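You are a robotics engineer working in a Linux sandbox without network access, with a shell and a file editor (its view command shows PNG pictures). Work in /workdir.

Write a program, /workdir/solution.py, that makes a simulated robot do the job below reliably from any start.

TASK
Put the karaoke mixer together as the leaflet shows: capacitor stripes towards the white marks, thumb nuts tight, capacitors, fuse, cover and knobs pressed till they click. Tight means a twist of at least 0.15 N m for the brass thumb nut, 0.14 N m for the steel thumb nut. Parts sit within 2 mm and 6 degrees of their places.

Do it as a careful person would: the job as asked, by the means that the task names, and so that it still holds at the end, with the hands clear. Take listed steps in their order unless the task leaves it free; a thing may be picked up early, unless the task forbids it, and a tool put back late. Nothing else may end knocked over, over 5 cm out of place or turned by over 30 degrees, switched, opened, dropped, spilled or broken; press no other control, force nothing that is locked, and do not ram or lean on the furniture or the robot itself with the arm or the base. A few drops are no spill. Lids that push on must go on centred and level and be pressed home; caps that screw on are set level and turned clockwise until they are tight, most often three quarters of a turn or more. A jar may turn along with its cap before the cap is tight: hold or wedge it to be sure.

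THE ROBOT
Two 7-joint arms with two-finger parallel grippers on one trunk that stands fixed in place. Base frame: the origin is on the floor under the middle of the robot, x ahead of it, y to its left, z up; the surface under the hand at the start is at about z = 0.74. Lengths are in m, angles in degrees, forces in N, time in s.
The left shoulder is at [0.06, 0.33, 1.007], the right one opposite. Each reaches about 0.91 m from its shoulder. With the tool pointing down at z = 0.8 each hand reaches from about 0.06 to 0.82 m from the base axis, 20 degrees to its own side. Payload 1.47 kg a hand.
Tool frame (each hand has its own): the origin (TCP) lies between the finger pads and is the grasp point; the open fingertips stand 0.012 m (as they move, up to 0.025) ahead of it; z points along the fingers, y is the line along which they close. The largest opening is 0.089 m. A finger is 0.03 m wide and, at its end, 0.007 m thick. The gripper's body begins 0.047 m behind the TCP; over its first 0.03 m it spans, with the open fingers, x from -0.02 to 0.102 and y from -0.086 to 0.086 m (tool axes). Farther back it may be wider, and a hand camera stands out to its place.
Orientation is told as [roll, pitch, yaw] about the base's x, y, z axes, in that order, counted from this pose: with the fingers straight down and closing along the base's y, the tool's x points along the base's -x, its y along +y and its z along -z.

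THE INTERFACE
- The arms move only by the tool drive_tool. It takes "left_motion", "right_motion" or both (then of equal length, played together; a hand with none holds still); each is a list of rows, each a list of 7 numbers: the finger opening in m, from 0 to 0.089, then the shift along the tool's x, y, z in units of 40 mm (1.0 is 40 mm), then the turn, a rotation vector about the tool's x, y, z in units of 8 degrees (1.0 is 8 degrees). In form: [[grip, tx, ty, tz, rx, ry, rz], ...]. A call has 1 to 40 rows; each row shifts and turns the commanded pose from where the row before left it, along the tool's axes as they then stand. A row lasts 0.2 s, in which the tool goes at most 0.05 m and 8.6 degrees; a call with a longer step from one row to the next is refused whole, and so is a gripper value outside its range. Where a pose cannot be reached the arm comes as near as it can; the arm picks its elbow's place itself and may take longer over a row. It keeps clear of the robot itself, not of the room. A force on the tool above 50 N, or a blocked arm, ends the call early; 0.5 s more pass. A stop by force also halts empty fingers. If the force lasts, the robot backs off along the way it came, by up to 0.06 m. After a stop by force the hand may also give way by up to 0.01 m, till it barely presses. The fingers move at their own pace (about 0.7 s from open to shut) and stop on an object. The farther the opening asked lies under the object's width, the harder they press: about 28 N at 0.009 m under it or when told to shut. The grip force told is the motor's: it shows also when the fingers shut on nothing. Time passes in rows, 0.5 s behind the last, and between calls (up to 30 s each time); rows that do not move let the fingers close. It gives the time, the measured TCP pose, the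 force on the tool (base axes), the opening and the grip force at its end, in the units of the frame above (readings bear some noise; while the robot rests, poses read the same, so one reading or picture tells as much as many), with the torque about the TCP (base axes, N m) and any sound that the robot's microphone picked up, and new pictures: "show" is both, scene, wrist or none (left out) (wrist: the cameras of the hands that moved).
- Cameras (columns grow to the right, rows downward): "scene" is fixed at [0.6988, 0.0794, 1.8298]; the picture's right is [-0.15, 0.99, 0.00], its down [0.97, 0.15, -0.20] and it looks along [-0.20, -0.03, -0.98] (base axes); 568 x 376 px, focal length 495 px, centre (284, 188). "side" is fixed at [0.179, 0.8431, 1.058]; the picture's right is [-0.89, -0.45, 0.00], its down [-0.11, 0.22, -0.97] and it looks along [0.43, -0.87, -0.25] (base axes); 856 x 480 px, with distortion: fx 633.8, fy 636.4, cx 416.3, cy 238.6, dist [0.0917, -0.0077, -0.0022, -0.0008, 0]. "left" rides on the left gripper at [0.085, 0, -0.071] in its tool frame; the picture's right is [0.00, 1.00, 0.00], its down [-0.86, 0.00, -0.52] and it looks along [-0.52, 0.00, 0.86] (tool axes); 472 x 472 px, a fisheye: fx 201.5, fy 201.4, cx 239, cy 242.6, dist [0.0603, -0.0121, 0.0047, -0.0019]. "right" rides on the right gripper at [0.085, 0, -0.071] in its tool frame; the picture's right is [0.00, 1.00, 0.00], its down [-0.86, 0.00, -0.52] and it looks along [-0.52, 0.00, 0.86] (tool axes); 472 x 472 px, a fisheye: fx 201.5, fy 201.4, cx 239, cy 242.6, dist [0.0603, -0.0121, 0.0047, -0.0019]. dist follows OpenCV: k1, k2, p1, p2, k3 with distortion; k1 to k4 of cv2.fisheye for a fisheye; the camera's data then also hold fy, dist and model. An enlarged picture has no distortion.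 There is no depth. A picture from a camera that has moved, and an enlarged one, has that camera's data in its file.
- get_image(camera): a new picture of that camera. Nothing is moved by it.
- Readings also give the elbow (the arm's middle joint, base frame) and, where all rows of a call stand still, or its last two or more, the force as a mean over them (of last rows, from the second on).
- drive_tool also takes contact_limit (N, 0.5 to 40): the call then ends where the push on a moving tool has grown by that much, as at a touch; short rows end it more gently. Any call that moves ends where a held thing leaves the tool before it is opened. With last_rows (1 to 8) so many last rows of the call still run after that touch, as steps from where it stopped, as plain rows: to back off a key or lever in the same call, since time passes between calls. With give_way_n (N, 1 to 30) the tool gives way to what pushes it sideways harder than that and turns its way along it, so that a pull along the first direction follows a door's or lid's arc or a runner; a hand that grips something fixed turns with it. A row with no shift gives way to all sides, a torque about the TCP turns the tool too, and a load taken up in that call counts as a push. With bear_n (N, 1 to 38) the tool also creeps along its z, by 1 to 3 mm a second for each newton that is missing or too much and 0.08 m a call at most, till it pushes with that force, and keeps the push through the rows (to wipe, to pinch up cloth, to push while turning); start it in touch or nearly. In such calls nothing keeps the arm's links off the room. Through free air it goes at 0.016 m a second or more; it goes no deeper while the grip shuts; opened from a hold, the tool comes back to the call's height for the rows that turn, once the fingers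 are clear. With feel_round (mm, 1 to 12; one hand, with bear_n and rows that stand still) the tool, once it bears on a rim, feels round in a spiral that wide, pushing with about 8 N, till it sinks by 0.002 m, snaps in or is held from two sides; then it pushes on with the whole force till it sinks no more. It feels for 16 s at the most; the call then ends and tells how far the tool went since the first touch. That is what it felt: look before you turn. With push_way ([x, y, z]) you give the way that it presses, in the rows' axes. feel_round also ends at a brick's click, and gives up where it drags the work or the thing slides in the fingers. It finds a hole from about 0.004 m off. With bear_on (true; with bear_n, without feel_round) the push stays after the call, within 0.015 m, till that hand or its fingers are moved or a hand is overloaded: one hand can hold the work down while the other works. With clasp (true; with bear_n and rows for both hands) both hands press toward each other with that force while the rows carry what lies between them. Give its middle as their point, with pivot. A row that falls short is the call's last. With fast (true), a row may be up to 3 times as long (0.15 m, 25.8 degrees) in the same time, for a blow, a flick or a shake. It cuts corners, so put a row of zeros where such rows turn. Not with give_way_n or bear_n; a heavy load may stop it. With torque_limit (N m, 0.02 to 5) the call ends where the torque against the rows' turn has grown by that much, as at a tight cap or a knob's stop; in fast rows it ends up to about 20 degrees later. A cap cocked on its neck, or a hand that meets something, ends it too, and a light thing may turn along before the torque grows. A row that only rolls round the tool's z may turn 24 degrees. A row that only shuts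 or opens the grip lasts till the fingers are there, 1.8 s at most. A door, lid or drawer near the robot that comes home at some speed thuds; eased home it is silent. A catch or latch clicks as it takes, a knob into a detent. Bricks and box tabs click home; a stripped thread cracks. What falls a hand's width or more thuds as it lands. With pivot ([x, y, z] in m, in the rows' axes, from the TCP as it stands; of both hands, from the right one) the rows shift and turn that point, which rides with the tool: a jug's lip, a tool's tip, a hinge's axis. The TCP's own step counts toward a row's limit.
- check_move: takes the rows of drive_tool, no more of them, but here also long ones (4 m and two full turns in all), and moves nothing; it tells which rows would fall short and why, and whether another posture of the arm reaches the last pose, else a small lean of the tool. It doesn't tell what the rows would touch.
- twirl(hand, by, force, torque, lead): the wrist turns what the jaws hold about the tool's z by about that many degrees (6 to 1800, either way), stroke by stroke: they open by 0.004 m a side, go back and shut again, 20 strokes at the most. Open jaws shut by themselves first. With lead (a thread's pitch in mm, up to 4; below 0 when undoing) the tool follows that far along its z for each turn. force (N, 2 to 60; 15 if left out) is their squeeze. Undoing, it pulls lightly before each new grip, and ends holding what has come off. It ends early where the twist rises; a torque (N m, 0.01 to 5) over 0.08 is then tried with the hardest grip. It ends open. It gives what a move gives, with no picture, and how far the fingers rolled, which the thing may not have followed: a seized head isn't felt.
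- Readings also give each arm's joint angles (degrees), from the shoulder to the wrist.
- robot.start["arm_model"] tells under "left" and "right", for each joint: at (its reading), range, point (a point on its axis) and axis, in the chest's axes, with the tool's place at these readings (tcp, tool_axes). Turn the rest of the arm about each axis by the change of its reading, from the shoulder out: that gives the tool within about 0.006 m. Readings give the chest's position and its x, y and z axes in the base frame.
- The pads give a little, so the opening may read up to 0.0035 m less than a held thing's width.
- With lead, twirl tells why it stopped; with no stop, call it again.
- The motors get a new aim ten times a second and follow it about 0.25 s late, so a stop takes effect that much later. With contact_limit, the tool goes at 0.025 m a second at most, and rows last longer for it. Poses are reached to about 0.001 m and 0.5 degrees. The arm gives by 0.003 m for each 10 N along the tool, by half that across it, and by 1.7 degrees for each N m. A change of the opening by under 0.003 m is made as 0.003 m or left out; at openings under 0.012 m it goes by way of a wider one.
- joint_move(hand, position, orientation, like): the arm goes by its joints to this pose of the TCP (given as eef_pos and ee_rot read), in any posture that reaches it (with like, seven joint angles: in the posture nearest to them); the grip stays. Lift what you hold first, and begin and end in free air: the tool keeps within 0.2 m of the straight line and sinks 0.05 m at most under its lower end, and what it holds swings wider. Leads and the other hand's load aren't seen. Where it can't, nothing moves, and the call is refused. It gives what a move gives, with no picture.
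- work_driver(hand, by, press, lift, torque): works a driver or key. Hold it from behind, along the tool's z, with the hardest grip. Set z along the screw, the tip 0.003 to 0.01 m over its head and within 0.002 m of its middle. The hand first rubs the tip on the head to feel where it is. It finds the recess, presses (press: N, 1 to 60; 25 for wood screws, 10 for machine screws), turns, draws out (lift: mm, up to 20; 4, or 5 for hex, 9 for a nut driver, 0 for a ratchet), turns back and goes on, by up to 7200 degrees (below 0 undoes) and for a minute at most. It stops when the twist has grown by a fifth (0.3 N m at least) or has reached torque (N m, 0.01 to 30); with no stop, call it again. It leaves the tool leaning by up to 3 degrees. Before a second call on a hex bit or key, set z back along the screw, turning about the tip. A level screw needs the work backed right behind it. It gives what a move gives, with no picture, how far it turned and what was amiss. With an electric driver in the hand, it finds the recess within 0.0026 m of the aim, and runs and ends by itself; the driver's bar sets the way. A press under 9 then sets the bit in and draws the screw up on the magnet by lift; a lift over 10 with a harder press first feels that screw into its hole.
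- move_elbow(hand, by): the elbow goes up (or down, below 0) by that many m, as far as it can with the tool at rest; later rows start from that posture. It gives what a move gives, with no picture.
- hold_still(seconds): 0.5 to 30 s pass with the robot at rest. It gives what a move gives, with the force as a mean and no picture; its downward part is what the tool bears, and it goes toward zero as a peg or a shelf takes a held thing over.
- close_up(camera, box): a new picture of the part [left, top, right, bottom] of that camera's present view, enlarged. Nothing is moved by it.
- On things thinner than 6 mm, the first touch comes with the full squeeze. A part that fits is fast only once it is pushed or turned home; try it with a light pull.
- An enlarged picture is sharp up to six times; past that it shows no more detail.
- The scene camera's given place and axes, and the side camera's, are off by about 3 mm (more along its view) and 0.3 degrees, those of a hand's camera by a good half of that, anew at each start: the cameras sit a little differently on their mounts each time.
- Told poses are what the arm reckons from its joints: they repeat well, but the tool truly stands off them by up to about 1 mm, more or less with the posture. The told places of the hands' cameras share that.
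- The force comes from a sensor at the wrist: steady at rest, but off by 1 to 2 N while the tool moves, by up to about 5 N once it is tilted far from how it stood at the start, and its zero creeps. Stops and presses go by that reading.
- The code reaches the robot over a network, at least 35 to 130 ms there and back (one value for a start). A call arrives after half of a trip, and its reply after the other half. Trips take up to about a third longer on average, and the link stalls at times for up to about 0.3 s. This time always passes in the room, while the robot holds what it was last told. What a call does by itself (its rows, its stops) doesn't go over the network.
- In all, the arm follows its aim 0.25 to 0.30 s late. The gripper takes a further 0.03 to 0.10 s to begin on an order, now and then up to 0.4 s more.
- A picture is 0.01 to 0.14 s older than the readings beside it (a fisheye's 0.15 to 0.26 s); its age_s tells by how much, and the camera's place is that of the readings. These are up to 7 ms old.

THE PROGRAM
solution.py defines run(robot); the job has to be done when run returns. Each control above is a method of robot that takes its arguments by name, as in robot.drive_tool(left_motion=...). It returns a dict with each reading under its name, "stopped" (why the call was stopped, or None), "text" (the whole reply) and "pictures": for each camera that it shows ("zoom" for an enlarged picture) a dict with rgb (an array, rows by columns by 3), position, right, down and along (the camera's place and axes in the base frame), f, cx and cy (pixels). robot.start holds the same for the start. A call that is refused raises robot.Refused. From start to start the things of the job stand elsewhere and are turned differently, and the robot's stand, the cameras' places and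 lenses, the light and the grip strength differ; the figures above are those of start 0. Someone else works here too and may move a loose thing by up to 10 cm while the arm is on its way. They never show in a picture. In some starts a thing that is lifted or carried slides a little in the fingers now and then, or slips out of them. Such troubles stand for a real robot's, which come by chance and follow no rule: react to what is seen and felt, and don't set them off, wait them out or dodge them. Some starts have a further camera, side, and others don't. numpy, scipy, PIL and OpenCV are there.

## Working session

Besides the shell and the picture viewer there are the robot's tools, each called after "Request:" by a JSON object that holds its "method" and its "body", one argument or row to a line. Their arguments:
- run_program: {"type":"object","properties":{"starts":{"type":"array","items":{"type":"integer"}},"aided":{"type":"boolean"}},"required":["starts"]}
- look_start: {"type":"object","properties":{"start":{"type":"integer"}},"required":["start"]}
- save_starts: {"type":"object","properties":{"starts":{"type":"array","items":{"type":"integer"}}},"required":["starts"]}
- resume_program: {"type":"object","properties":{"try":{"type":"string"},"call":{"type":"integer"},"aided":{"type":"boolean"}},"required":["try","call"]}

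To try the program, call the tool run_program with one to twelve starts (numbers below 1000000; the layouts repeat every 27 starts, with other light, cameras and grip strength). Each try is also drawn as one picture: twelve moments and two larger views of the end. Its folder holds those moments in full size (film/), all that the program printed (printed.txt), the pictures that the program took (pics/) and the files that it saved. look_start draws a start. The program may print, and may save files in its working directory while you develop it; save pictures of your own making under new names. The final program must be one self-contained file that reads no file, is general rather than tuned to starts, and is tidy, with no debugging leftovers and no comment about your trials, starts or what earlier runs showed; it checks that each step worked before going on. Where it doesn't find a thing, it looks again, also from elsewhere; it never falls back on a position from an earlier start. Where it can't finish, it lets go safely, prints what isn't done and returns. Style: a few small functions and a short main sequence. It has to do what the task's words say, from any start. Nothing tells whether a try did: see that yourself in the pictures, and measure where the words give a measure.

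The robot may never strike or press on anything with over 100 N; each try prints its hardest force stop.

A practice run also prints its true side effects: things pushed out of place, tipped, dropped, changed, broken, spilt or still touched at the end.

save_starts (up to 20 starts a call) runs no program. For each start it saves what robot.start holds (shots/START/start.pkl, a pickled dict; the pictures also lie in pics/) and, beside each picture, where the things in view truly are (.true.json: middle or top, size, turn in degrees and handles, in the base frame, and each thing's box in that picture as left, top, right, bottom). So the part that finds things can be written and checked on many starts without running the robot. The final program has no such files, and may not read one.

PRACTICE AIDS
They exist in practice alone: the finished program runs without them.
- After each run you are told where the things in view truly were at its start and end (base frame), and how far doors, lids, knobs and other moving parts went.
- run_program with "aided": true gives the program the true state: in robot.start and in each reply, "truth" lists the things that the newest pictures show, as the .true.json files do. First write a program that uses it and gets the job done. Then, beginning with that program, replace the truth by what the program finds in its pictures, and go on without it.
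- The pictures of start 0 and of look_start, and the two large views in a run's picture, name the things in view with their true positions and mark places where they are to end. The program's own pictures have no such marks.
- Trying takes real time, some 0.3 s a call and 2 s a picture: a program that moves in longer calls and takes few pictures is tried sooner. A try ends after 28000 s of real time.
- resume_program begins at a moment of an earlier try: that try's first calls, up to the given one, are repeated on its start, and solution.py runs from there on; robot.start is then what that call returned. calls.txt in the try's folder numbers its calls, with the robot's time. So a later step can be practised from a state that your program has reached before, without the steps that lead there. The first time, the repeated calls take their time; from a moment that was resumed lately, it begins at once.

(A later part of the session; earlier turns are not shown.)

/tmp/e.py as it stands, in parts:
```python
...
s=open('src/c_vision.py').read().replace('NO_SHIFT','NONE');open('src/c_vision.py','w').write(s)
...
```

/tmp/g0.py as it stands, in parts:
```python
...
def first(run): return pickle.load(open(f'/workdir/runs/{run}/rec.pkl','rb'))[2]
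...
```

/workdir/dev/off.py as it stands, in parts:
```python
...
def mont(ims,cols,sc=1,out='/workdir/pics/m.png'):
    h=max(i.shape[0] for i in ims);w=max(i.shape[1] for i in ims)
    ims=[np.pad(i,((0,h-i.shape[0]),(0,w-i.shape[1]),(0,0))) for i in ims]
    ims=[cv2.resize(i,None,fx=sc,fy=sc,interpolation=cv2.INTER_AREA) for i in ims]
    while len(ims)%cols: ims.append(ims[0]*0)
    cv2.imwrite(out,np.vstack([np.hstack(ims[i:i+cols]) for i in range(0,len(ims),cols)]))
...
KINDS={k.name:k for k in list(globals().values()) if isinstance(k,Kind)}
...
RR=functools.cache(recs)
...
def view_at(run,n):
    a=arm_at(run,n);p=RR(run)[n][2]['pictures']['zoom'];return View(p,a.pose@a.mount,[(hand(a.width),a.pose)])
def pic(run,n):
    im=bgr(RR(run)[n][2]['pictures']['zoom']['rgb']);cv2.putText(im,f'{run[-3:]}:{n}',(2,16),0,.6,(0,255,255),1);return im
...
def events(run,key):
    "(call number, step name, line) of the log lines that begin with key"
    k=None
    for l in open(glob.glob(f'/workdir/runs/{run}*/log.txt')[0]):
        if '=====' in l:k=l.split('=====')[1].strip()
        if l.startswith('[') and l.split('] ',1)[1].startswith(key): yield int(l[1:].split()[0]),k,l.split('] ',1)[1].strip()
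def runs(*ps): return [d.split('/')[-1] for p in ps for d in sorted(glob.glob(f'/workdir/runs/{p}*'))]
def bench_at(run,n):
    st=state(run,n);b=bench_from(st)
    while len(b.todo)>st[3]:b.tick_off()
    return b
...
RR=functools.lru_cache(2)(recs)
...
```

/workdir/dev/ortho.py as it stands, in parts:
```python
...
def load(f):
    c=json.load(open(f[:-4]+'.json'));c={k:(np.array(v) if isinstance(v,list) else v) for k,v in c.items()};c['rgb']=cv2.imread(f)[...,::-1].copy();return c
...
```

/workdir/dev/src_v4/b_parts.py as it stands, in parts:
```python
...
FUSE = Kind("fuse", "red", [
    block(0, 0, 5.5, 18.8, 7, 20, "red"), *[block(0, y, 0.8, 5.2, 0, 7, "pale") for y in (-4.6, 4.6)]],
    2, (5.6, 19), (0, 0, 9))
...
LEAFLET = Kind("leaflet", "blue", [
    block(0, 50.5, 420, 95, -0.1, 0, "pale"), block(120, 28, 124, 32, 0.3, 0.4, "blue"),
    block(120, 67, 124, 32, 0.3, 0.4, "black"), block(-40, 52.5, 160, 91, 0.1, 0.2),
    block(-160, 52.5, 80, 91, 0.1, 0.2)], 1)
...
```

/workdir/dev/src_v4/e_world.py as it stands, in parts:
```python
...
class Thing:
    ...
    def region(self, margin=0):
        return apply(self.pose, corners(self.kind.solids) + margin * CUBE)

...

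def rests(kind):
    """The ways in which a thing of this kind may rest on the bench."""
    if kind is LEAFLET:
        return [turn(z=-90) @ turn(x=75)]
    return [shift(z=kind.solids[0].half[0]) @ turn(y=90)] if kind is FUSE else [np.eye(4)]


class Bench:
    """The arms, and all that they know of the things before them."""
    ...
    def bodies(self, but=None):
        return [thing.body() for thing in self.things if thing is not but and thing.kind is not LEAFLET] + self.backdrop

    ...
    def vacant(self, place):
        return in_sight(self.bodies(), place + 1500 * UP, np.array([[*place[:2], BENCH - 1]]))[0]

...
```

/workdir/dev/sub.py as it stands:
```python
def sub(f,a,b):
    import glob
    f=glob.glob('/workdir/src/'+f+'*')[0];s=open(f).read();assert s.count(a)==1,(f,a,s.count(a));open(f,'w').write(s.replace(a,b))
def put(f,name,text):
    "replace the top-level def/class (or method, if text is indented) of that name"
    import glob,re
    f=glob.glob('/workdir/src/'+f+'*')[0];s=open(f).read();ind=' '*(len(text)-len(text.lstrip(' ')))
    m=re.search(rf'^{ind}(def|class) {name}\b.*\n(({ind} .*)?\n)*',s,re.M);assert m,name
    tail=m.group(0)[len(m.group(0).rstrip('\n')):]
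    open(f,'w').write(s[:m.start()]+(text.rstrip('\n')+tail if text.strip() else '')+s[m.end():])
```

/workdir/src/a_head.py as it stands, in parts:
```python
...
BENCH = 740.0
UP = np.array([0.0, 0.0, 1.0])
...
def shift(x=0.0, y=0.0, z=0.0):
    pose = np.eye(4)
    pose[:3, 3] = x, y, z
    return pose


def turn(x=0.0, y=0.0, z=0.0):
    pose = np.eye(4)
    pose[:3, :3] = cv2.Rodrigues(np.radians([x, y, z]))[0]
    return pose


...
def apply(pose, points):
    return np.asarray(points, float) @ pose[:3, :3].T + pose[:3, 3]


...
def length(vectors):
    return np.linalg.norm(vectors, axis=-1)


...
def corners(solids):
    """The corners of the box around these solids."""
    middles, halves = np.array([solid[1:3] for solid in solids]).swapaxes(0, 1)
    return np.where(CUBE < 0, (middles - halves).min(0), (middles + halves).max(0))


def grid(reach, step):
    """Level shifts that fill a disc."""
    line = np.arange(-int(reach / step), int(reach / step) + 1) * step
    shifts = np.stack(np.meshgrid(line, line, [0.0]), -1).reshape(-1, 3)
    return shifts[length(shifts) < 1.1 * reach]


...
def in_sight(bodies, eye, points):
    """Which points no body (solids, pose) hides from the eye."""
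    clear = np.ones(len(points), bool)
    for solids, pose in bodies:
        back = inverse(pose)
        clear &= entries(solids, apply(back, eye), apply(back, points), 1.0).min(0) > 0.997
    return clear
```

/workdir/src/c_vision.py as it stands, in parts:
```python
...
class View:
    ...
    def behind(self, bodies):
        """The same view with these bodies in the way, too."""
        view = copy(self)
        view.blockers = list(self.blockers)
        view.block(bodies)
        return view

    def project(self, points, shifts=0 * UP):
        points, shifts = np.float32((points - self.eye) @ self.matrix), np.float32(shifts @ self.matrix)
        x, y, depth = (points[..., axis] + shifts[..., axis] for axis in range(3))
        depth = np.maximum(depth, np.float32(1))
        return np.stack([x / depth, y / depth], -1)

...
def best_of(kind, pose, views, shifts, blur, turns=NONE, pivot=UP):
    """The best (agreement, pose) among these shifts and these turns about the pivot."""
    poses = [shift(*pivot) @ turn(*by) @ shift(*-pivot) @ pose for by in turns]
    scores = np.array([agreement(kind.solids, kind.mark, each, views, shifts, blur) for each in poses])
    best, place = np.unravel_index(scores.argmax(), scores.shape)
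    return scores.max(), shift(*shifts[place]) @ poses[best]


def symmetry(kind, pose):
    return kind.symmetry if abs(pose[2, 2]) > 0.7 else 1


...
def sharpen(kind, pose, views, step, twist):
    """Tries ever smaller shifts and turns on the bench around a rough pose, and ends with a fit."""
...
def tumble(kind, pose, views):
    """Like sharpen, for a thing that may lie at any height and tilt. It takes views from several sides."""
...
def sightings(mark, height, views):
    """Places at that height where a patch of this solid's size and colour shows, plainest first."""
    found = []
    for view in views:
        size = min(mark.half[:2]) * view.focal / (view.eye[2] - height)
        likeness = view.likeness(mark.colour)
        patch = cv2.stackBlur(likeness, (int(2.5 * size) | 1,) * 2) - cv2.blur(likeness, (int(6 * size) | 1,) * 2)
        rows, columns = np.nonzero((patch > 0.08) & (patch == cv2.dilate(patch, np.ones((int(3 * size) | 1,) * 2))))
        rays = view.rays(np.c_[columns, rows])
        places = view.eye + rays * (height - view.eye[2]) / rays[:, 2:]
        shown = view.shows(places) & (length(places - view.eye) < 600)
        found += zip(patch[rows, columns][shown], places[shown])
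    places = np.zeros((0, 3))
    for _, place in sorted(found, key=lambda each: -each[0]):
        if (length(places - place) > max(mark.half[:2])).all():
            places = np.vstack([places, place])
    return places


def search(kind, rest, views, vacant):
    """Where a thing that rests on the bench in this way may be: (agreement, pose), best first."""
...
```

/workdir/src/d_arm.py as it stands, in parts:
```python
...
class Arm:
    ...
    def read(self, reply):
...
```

```bash
cd /workdir && cat > /tmp/d1.py <<'E'
exec(open('/workdir/dev/off.py').read())
D=[]
for run in runs('026'):
    seen=[]
    for n,k,l in events(run,'DROP'):
        name,ns=l[5:].split('|');name=name.strip();ns=list(map(int,ns.split()))
        R=RR(run)
        # truth of the dropped: in the pictures' replies, the one of that name that is not a known thing
        b=bench_at(run,n)
        T={}
        for i in ns:
            for t in R[i][2].get('truth') or []:
                if name.split()[-1] in t['name'] and (name.split()[0] in t['name'] or 1): T[t['name'],tuple(t['centre'])]=t
        known=[t.region().mean(0)[:2] for t in b.things if t.kind.name!='chassis']+seen
        T=[t for t in T.values() if min(length(np.multiply(t['centre'][:2],1e3)-np.array(known)))>8]
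        # lost place
        g=max(i for i in range(ns[0]) if R[i][0]=='drive_tool' and 'close' not in R[i][0] and any(len(m)>1 and 0.01<m[0][0]<0.08 for m in [R[i][1].get('left_motion') or R[i][1].get('right_motion')]))
        h='left' if 'left_motion' in R[g][1] else 'right';P=np.multiply(R[g][2][h+'_eef_pos'],1e3)
        T.sort(key=lambda t:length(np.multiply(t['centre'][:2],1e3)-P[:2]))
        t=T[0] if T else None
        if t: seen.append(np.multiply(t['centre'][:2],1e3))
        D.append((run,n,name,ns,P,t))
        print(len(D)-1,run[-3:],n,name,P.round(),t and (t['name'],np.multiply(t['centre'],1e3).round(),t.get('tilt'),t.get('foot_top_z')))
pickle.dump(D,open('/tmp/D26.pkl','wb'));print(D[0][-1])
E
python3 /tmp/d1.py
```

```text
0 108 65 capacitor [431.  34. 840.] ('blue capacitor', array([397.,  34., 756.]), 0, [0.74, 0.772])
1 108 87 black knob [ 570. -175.  828.] ('black knob', array([ 506., -178.,  748.]), 180, [0.74, 0.756])
2 108 113 steel thumb nut [400. 420. 951.] ('steel thumb nut', array([516., -68., 762.]), 0, [0.756, 0.767])
3 108 138 clamp disc [400. 421. 949.] ('clamp disc', array([476.,  32., 751.]), 0, [0.747, 0.754])
4 108 161 radio module [399. 421. 948.] ('radio module', array([537.,  -1., 755.]), 0, [0.747, 0.764])
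5 108 189 tone board [398. 420. 948.] ('brown tone board', array([507., -19., 787.]), 10, [0.754, 0.82])
6 109 110 brass thumb nut [400. 420. 951.] ('brass thumb nut', array([638., -98., 753.]), 0, [0.747, 0.758])
7 109 132 silver knob [655. -52. 829.] None
8 109 168 face plate [398. 419. 950.] ('blue face plate', array([596., -15., 769.]), 18, [0.747, 0.79])
9 110 66 black knob [536.   1. 829.] ('black knob', array([400.,  -6.,   8.]), 0, [0.0, 0.016])
10 110 104 fuse [ 637. -148.  831.] None
11 110 141 steel thumb nut [402. 420. 950.] ('steel thumb nut', array([ -35., -222.,    6.]), 180, [0.0, 0.011])
12 110 165 transformer [400. 421. 950.] ('ring transformer', array([648.,  45., 771.]), 90, [0.739, 0.803])
13 110 193 cover [644. -30. 854.] None
14 111 65 capacitor [500.  35. 839.] ('blue capacitor', array([318., -63.,   9.]), 90, [-0.003, 0.021])
15 111 126 steel thumb nut [400. 420. 950.] ('steel thumb nut', array([499., -28., 746.]), 180, [0.74, 0.751])
16 111 152 clamp disc [401. 420. 951.] ('clamp disc', array([ 577., -135.,  751.]), 0, [0.747, 0.754])
17 111 172 radio module [ 628. -163.  833.] ('radio module', array([ 582., -148.,  762.]), 164, [0.747, 0.776])
18 111 201 tone board [400. 420. 949.] ('brown tone board', array([518., -36., 762.]), 25, [0.74, 0.784])
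19 113 70 black knob [430. -36. 828.] ('black knob', array([398., -30., 748.]), 90, [0.737, 0.76])
20 113 92 capacitor [ 400. -421.  949.] ('blue capacitor', array([506., 181., 749.]), 90, [0.738, 0.76])
21 113 151 fuse [480. 118. 833.] ('red fuse', array([432., 105., 749.]), 90, [0.74, 0.759])
22 113 174 steel thumb nut [401. 420. 951.] ('steel thumb nut', array([494., -11., 753.]), 0, [0.747, 0.758])
23 113 198 transformer [398. 420. 951.] ('ring transformer', array([807., -87.,  24.]), 90, [-0.004, 0.052])
24 113 226 cover [536. -29. 854.] None
25 115 63 capacitor [535.  35. 840.] ('blue capacitor', array([438., -28., 749.]), 90, [0.739, 0.759])
26 115 87 heat sink [604.  69. 839.] ('black heat sink', array([562.,  70., 758.]), 0, [0.74, 0.776])
27 115 108 brass thumb nut [400. 420. 950.] ('brass thumb nut', array([ 506., -170.,  753.]), 0, [0.747, 0.758])
28 115 128 silver knob [ 501. -194.  829.] None
29 115 149 black knob [ 532. -152.  829.] ('black knob', array([ 493., -150.,  755.]), 0, [0.747, 0.763])
30 115 179 face plate [399. 420. 950.] ('blue face plate', array([ 458., -107.,  765.]), 27, [0.74, 0.79])
31 119 63 black knob [608.  -1. 829.] ('black knob', array([569.,  -1., 748.]), 0, [0.74, 0.756])
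32 119 86 capacitor [605. -69. 839.] ('blue capacitor', array([ 573., -107.,  749.]), 90, [0.738, 0.76])
33 119 108 fuse [ 502. -154.  833.] ('red fuse', array([ 473., -180.,  750.]), 90, [0.747, 0.753])
34 119 135 steel thumb nut [400. 421. 948.] ('steel thumb nut', array([482.,  -5., 753.]), 180, [0.747, 0.758])
35 119 161 transformer [400. 420. 949.] ('ring transformer', array([399., -99., 754.]), 12, [0.736, 0.772])
36 119 186 cover [ 460. -182.  852.] None
37 123 66 capacitor [ 640. -140.  839.] ('blue capacitor', array([ 524., -143.,  749.]), 90, [0.739, 0.759])
38 123 106 steel thumb nut [400. 420. 949.] ('steel thumb nut', array([468., -11., 746.]), 180, [0.74, 0.751])
39 123 131 clamp disc [398. 419. 950.] ('clamp disc', array([507.,  93., 749.]), 19, [0.738, 0.76])
40 123 172 tone board [397. 419. 950.] ('brown tone board', array([511., -62., 768.]), 14, [0.74, 0.797])
{'name': 'blue capacitor', 'centre': [0.397, 0.034, 0.756], 'size': [0.018, 0.018, 0.032], 'yaw': 120.0, 'tilt': 0, 'foot_top_z': [0.74, 0.772]}
```

```bash
cd /workdir && cp -r src dev/src_v5 && cat > /tmp/e1.py <<'E'
exec(open('/workdir/dev/sub.py').read())
put('c_','search','''def search(kind, rest, floor, views, vacant):
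    """Where a thing may be that rests in this way on a floor at this height: (agreement, pose), best first."""
    mark = next(solid for solid in kind.solids if solid.colour == kind.mark or rest[2, 2] < 0.1)
    middle, step = apply(rest, mark.middle), max(1.5, min(mark.half[:2]) / 4, max(mark.half) / 14)
    shifts = grid(0.8 * max(mark.half) + 2 * step, step)
    yaws = np.arange(0, 360 / symmetry(kind, rest), 12) if symmetry(kind, rest) else [0]
    yaws = np.arange(-24, 25, 4) if kind is LEAFLET else yaws
    places = [place for place in sightings(mark, floor + middle[2], views) if vacant(*place[:2], floor)]
    sketch = replace(kind, solids=kind.solids[:8])
    rough = [best_of(sketch, shift(*place - middle) @ rest, views, shifts, step, np.outer(some, UP), place)
             for place in places[:150 // len(yaws)] for some in np.array_split(yaws, 1 + len(yaws) // 6)]
    rough = best_first(each for each in rough if vacant(*each[1][:2, 3], floor))
    return best_first(sharpen(kind, pose, views, step, 12) for score, pose in rough[:12] if score > 0.7 * rough[0][0])
''')
sub('c_','def symmetry(kind, pose):','''def best_first(rated_things):
    return sorted(rated_things, key=lambda each: -each[0])


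def symmetry(kind, pose):''')
sub('c_','in sorted(found, key=lambda each: -each[0]):','in best_first(found):')
put('e_','rests','''def rests(kind):
    """The ways in which a thing of this kind may rest on the bench, the usual one first."""
    if kind is LEAFLET:
        return [turn(z=-90) @ turn(x=75)]
    x, y, _ = corners(kind.solids)[-1]
    ways = [np.eye(4), shift(z=x) @ turn(y=90), shift(z=y) @ turn(x=90)]
    return ways[1:] if kind is FUSE else ways[:1] if x > 50 else ways if kind.symmetry else ways[:2]
''')
put('e_','vacant','''    def vacant(self, x, y, z=BENCH):
        """Whether no known thing lies over this point."""
        return in_sight(self.bodies(), np.array([x, y, 2000]), np.array([[x, y, z + 2]]))[0]
''')
E
python3 /tmp/e1.py; cat > /tmp/d2.py <<'E'
import os;os.environ['OMP_NUM_THREADS']=os.environ['OPENBLAS_NUM_THREADS']='1'
exec(open('/workdir/dev/off.py').read())
cv2.setNumThreads(1)
D=pickle.load(open('/tmp/D26.pkl','rb'))
def one(i):
    run,n,name,ns,P,t=D[i];kind=KINDS[name];b=bench_at(run,n);vs=[view_at(run,j).behind(b.bodies()) for j in ns];t0=time.time()
    F=best_first((s,p,k,h) for k,rest in enumerate(rests(kind)) for h in range(0,40,6) for s,p in search(kind,rest,BENCH+h,vs,b.vacant)[:2]);t1=time.time()
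    std=[f for f in F if f[2:]==(0,0)][:1]
    G=[(*tumble(kind,f[1],vs),f[0],f[2],f[3],j) for j,f in enumerate(F[:6])];t2=time.time()
    G=best_first(G);c=lambda p:Thing(kind,p).region().mean(0)-(np.multiply(t['centre'],1e3) if t else 0)
    g=G[0] if G else None
    print(i,name,'true tilt',t and t['tilt'],t and round(t['foot_top_z'][0]*1e3-740),'| std',std and (std[0][0].round(2),c(std[0][1]).round()),'| best',g and (g[0].round(2),c(g[1]).round(1),round(np.degrees(np.arccos(min(1,g[1][2,2])))),g[2].round(2),g[3:],b.vacant(*Thing(kind,g[1]).region().mean(0))),f'{t1-t0:.0f}+{t2-t1:.0f}s',flush=True)
    return i,F,G
if __name__=='__main__':
    import multiprocessing as mp
    np.set_printoptions(legacy='1.25')
    I=list(map(int,sys.argv[1:])) or range(len(D))
    with mp.Pool(2) as p: out=p.map(one,I,3)
    pickle.dump(out,open('/tmp/F26.pkl','wb'))
E
timeout 570 python3 /tmp/d2.py 0 1 2 3 4 5 6 7 8 12 17 18 2>&1 | cut -c1-200
```

```text
0 capacitor true tilt 0 0 | std (0.64, array([-0.,  0.,  0.])) | best (0.64, array([-0.4,  0.2,  0.2]), 0, 0.52, (0, 6, 2), True) 18+4s
3 clamp disc true tilt 0 7 | std (0.51, array([-77.,   8.,  -7.])) | best (0.66, array([ 0.1,  1. , -0.6]), 1, 0.62, (0, 6, 0), True) 26+5s
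1 black knob true tilt 180 0 | std [] | best (0.48, array([ 45.4, -43.4,  -3.5]), 19, 0.42, (0, 12, 3), False) 12+4s
2 steel thumb nut true tilt 0 16 | std (0.61, array([ -10., -108.,  -16.])) | best (0.65, array([  -9.4, -108.6,  -17. ]), 12, 0.59, (0, 6, 2), True) 23+3s
4 radio module true tilt 0 7 | std [] | best (0.71, array([0.2, 1.9, 1.2]), 1, 0.54, (0, 12, 3), True) 39+5s
6 brass thumb nut true tilt 0 7 | std [] | best (0.72, array([ 1.5, -1.1, -1.2]), 177, 0.44, (1, 12, 4), True) 9+4s
7 silver knob true tilt None None | std [] | best (0.69, array([617.7, -51.3, 754.3]), 0, 0.69, (0, 6, 0), True) 11+4s
5 tone board true tilt 10 14 | std (0.18, array([-161.,    4.,  -33.])) | best (0.74, array([-0.2,  0.7, -1. ]), 10, 0.51, (0, 24, 3), True) 34+16s
12 transformer true tilt 90 -1 | std [] | best (0.65, array([ 2.8, -0.4, -1.8]), 89, 0.55, (1, 12, 2), True) 9+5s
8 face plate true tilt 18 7 | std (0.46, array([  1.,  -1., -15.])) | best (0.73, array([ 0.8, -1.1, -0.7]), 19, 0.55, (0, 18, 3), True) 35+13s
17 radio module true tilt 164 7 | std [] | best (0.4, array([-113. ,   -7.8,   49.2]), 89, 0.36, (1, 36, 2), True) 21+4s
18 tone board true tilt 25 0 | std (0.45, array([ 7.,  2., -8.])) | best (0.67, array([ 2. ,  0.2, -0.9]), 25, 0.45, (0, 0, 5), True) 44+12s
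```

```bash
cd /workdir && grep -n "def vacant" -A3 src/e_world.py && timeout 570 python3 /tmp/d2.py 13 15 16 19 20 21 22 24 25 26 27 28 29 30 31 32 33 34 35 36 37 38 39 40 2>&1 | sed 's/array//g; s/  */ /g' | cut -c1-170
```

```text
92:    def vacant(self, x, y, z=BENCH):
93-        """Whether no known thing lies over this point."""
94-        return in_sight(self.bodies(), np.array([x, y, 2000]), np.array([[x, y, z + 2]]))[0]
95-
19 black knob true tilt 90 -3 | std (0.34, ([2., 0., 0.])) | best (0.72, ([-0.1, -0.6, 0.7]), 92, 0.7, (1, 0, 0), True) 9+4s
20 capacitor true tilt 90 -2 | std (0.38, ([9., 1., 7.])) | best (0.67, ([ 59.4, -132.9, 48.8]), 6, 0.6, (0, 36, 0), True) 17+3s
13 cover true tilt None None | std (0.49, ([530., -19., 764.])) | best (0.48, ([538.9, -21.7, 745.1]), 22, 0.46, (0, 18, 5), True) 37+15s
21 fuse true tilt 90 0 | std (0.45, ([-1., -0., -6.])) | best (0.67, ([-0.9, -0. , -0.5]), 90, 0.56, (1, 6, 3), True) 20+4s
15 steel thumb nut true tilt 180 0 | std (0.63, ([ 1., 0., -0.])) | best (0.68, ([ 1.2, 2.4, -2.8]), 17, 0.63, (0, 0, 0), True) 19+3s
22 steel thumb nut true tilt 0 7 | std (0.49, ([ -50., -104., -7.])) | best (0.65, ([ 0.6, -0.3, -0.8]), 2, 0.65, (0, 6, 0), True) 20+3s
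16 clamp disc true tilt 0 7 | std (0.51, ([-80., 106., -7.])) | best (0.63, ([-78. , 107.1, -1.5]), 3, 0.62, (0, 6, 0), True) 27+5s
24 cover true tilt None None | std (0.32, ([482., -98., 764.])) | best (0.77, ([495.4, -35.8, 776.2]), 3, 0.62, (0, 18, 5), True) 26+13s
25 capacitor true tilt 90 -1 | std (0.45, ([216., -97., 7.])) | best (0.63, ([ 123.9, -108.2, 60.4]), 14, 0.54, (0, 36, 3), True) 16+2s
29 black knob true tilt 0 7 | std (0.5, ([-28., -47., -7.])) | best (0.78, ([ 0.4, -1. , 0.3]), 1, 0.63, (0, 12, 1), True) 12+5s
26 heat sink true tilt 0 0 | std (0.72, ([ 1., -0., 0.])) | best (0.72, ([ 0.6, -0.2, 0.1]), 0, 0.63, (0, 0, 1), True) 46+6s
27 brass thumb nut true tilt 0 7 | std (0.32, ([-122., -14., -7.])) | best (0.79, ([-0.4, 0. , -0.6]), 177, 0.44, (1, 18, 5), True) 8+4s
28 silver knob true tilt None None | std (0.73, ([ 463., -194., 748.])) | best (0.74, ([ 462.4, -194.6, 747.8]), 12, 0.56, (0, 12, 2), True) 12+4s
32 capacitor true tilt 90 -2 | std (0.41, ([ -6., 106., 7.])) | best (0.51, ([-118.8, 20.9, 0.4]), 127, 0.43, (1, 12, 3), False) 19+4s
30 face plate true tilt 27 0 | std (0.57, ([ -3., 1., -12.])) | best (0.8, ([-0.1, -0.7, 1. ]), 27, 0.57, (0, 0, 3), True) 45+12s
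31 black knob true tilt 0 0 | std (0.71, ([1., 1., 0.])) | best (0.73, ([1.3, 1.3, 0.9]), 0, 0.71, (0, 0, 0), True) 12+4s
33 fuse true tilt 90 7 | std [] | best (0.69, ([-1.9, -0.6, 1.4]), 90, 0.64, (0, 6, 0), True) 18+4s
35 transformer true tilt 12 -4 | std (0.69, ([-1., 0., -3.])) | best (0.72, ([-0. , -0.1, -2.2]), 19, 0.69, (0, 0, 0), True) 8+5s
34 steel thumb nut true tilt 180 7 | std (0.42, ([-100., -142., -7.])) | best (0.59, ([ -15.2, -152.4, 6.5]), 10, 0.55, (0, 24, 2), True) 19+3s
38 steel thumb nut true tilt 180 0 | std (0.59, ([ 1., -0., -0.])) | best (0.68, ([ 1.3, 2.9, -3.7]), 23, 0.51, (0, 6, 4), True) 22+4s
36 cover true tilt None None | std (0.4, ([ 258., -285., 764.])) | best (0.43, ([ 259.1, -253. , 790.3]), 11, 0.41, (0, 24, 3), True) 40+13s
39 clamp disc true tilt 19 -2 | std (0.56, ([ -39., -104., -5.])) | best (0.7, ([-0.5, 0.7, -1.9]), 12, 0.55, (0, 0, 4), True) 22+3s
37 capacitor true tilt 90 -1 | std (0.38, ([243., 32., 7.])) | best (0.73, ([ 84.8, 170.1, 46.8]), 11, 0.67, (0, 36, 0), True) 15+2s
40 tone board true tilt 14 0 | std (0.36, ([ 1., 1., -14.])) | best (0.64, ([ 1.1, -0.9, 0.6]), 13, 0.49, (0, 12, 0), True) 42+20s
```

```bash
cd /workdir && cat > /tmp/d3.py <<'E'
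exec(open('/workdir/dev/off.py').read())
D=pickle.load(open('/tmp/D26.pkl','rb'));ims=[]
for i in map(int,sys.argv[1:]):
    run,n,name,ns,P,t=D[i]
    for j in ns[::len(ns)//3]:
        v=view_at(run,j);im=pic(run,j)
        if t: cv2.circle(im,tuple(v.project(np.multiply(t['centre'],1e3)).astype(int)),28,(0,0,255),1)
        ims.append(im)
mont(ims,6,0.6)
E
python3 /tmp/d3.py 20 25 32 37 16 34 13 36
```

```text
(no output)
```

View /workdir/pics/m.png

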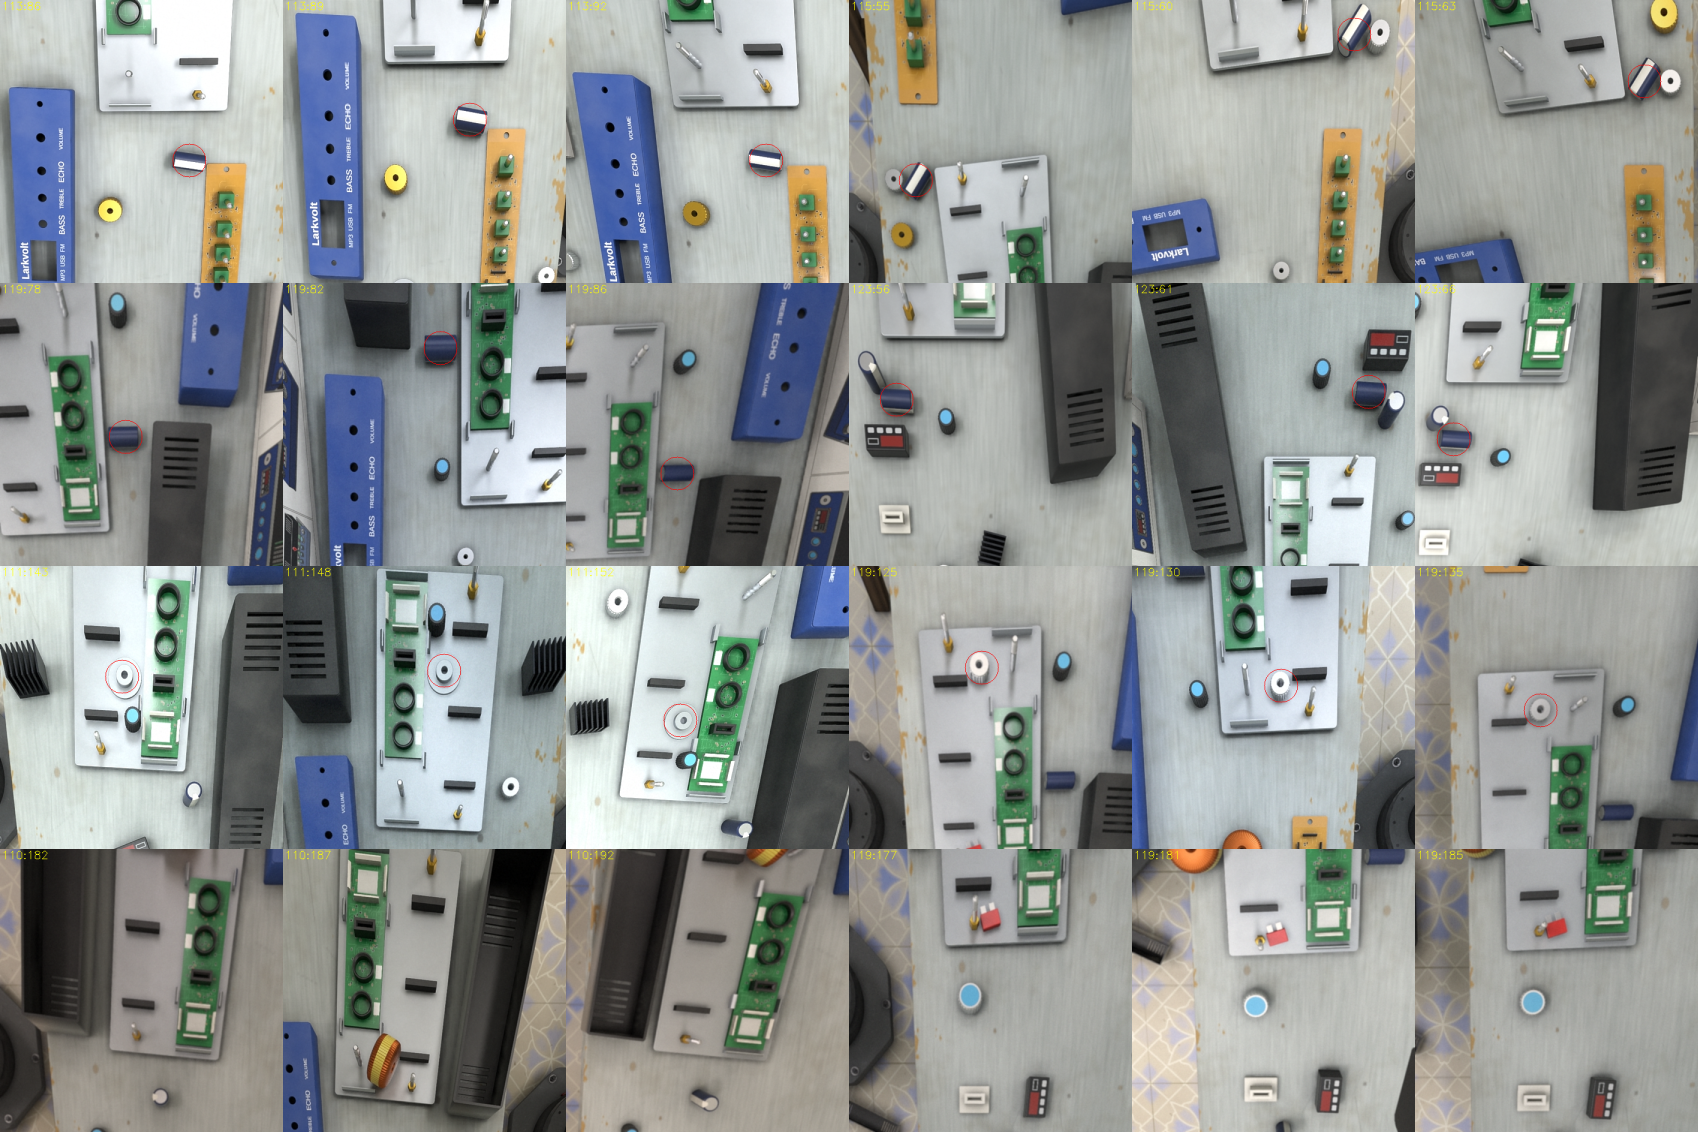

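```bash
cd /workdir && cat > /tmp/d4.py <<'E'
exec(open('/workdir/dev/off.py').read())
np.set_printoptions(legacy='1.25')
D=pickle.load(open('/tmp/D26.pkl','rb'))
for i in map(int,sys.argv[1:]):
    run,n,name,ns,P,t=D[i];kind=KINDS[name];b=bench_at(run,n);vs=[view_at(run,j).behind(b.bodies()) for j in ns];c=np.multiply(t['centre'],1e3)
    lying=t['tilt']==90;rest=rests(kind)[lying];mark=kind.solids[0] if lying else kind.solids[-1];fl=740 if lying else 746
    pl=[p for p in sightings(mark,fl+apply(rest,mark.middle)[2],vs) if b.vacant(*p[:2],fl)]
    print(i,'rank',[int(length(p-c)) for p in pl[:14]],[(s.round(2),int(length(Thing(kind,p).region().mean(0)-c))) for s,p in search(kind,rest,fl,vs,b.vacant)[:8]])
E
python3 /tmp/d4.py 20 25 32 37 16 34 2
```

```text
20 rank [11, 50, 48, 111, 94, 10, 186, 190, 247, 231, 125, 50, 109, 69] [(0.48, 0), (0.47, 1), (0.42, 3), (0.41, 5), (0.4, 103), (0.37, 7), (0.37, 99), (0.37, 103)]
25 rank [12, 9, 117, 20, 57, 234, 217, 268, 44, 140, 144, 296, 20, 63] [(0.44, 135), (0.43, 2), (0.43, 2), (0.42, 2), (0.42, 2), (0.42, 1), (0.42, 1), (0.42, 1)]
32 rank [98, 114, 8, 15, 14, 14, 194, 207, 229, 178, 171, 78, 152, 164] [(0.5, 2), (0.5, 2), (0.5, 2), (0.49, 1), (0.43, 105), (0.43, 1), (0.42, 1), (0.42, 1)]
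37 rank [60, 14, 15, 50, 14, 67, 119, 9, 240, 113] [(0.47, 1), (0.47, 1), (0.47, 1), (0.46, 2), (0.46, 2), (0.46, 2), (0.45, 3), (0.44, 3)]
16 rank [2, 133, 44, 67, 59, 75, 92, 77, 45, 63, 36, 47, 52, 138] [(0.62, 132), (0.58, 2), (0.58, 2), (0.47, 147), (0.47, 192), (0.46, 91), (0.36, 110)]
34 rank [5, 4, 34, 66, 61, 73, 149, 50, 55, 45, 49, 45, 39, 51] [(0.52, 2), (0.52, 2), (0.49, 177), (0.44, 146), (0.41, 159), (0.39, 147), (0.39, 147), (0.39, 75)]
2 rank [6, 9, 93, 113, 11, 47, 23, 76, 14, 133, 79, 50, 50, 78] [(0.59, 108), (0.59, 108), (0.59, 108), (0.59, 108), (0.55, 111), (0.54, 112), (0.53, 139), (0.51, 182)]
```

```bash
cd /workdir && cat dev/tf.py dev/tf.sh | head -50; ls /tmp/*.py | wc -l; grep -l "survey" /tmp/*.py | head; ls runs | grep -c . ; ls runs | sed 's/_start.*//' | uniq -c | tail -14 | tr '\n' ' '; du -sh runs; df -h . | tail -1
```

```text
exec(open('/workdir/dev/off.py').read())
I=np.eye(4);ims=[]
def crop(vs,c,txt):
    ok=[v for v in vs if v.inside(v.project(c))];v=max(ok,key=lambda v:-abs(v.project(c)-236).max()) if ok else vs[0];u=v.project(c);k=v.pixel_size(c)*1.6
    im=cv2.warpAffine(bgr(v.rgb),np.array([[k,0,55-k*u[0]],[0,k,55-k*u[1]]]),(110,110),flags=cv2.INTER_CUBIC);cv2.putText(im,txt,(1,10),0,.35,(0,255,255));ims.append(im)
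for s in sys.argv[2:]:
    vs,T,ex=survey_views(f'0*_start{s}');cal(vs,T,ex);txt=f'{s}:';t0=time.time();B=[]
    vacant=lambda p:in_sight(B,p+500*UP,np.array([[*p[:2],739]]))[0]
    for K,n,rest in[(CHASSIS,1,I),(FACE_PLATE,1,I),(COVER,1,I),(LEAFLET,1,turn(z=-90)@turn(x=75)),(BOARD,1,I),(TRANSFORMER,1,I),(RADIO,1,I),(BIG_KNOB,1,I),(KNOB,3,I),(BRASS_NUT,1,I),(FUSE,1,shift(z=2.8)@turn(y=90)),(HEAT_SINK,1,I),(CAPACITOR,2,I),(DISC,1,I),(STEEL_NUT,2,I)]:
        t1=time.time();F=[];nm=K.name[:3]+K.name[-1:]
        for q,P in search(K,rest,vs,vacant):
            if all(length(P[:2,3]-Q[:2,3])>14 for _,Q in F):F.append((q,P))
        txt+=f' {nm}';tt=true_of(K,T)
        for t in tt:
            c=np.multiply(t['centre'],1e3)
            if all(length(apply(P,[0,0,10])[:2]-c[:2])>5 for q,P in F[:n]):
                P=shift(*c[:2],740)@turn(z=t['yaw'])@rest@shift(z=-10*(K is FUSE));crop(vs,c,f'{s} MISS {100*sharpen(K,P,vs,1.5,5)[0]:.0f}')
        for q,P in F[:n]:
            c=apply(P,[0,0,10]);e=''
            if tt:
                t=min(tt,key=lambda t:length(c[:2]-np.multiply(t['centre'][:2],1e3)));d=length(c[:2]-np.multiply(t['centre'][:2],1e3));a=wrapped((bearing((P@inverse(rest))[:,0])-t['yaw'])*(1 if K is FUSE else K.symmetry))
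                if d>3.5 or abs(a)>8:e=f'!({d:.0f},{a:.0f})';crop(vs,c,f'{s} {nm}! {100*q:.0f}')
            txt+=f' {100*q:.0f}{e}'
            if K is LEAFLET:txt+=f'({P[0,3]:.0f},{P[1,3]:.0f},{bearing(P[:,0]):.0f})'
            B.append((K.solids,P))
            if K is LEAFLET:B[-1:]=[([block(0,-560,3000,400,-9,0),block(0,340,3000,400,0,900)],P@turn(x=-75)),([block(0,158,420,316,-100,0)],P)]
            for v in vs:v.block(*B[-1])
        txt+=f'/{100*F[n][0]:.0f}' if len(F)>n else '/-'
        if len(F)>n and F[n][0]>F[n-1][0]-.08 and K is not LEAFLET:crop(vs,apply(F[n][1],[0,0,10]),f'{s} {nm}? {100*F[n][0]:.0f}')
    print(txt,f'{time.time()-t0:.0f}s',flush=True)
pickle.dump(ims,open(f'/tmp/tf{sys.argv[1]}.pkl','wb'))
export OMP_NUM_THREADS=1 OPENBLAS_NUM_THREADS=1 OPENCV_FOR_THREADS_NUM=1
python3 dev/tf.py a $1 & python3 dev/tf.py b $2; wait
python3 -c "
exec(open('/workdir/dev/off.py').read())
ims=pickle.load(open('/tmp/tfa.pkl','rb'))+pickle.load(open('/tmp/tfb.pkl','rb'));mont(ims or [np.zeros((9,9,3),np.uint8)],min(12,len(ims) or 1))"
27
105
      1 013      12 014       4 015       1 016       8 017       8 018       1 019       1 020      12 021      12 022      12 023       1 024      12 025       9 026 9.2G	runs
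/dev/vda        252G   12G   70G  15% /
```

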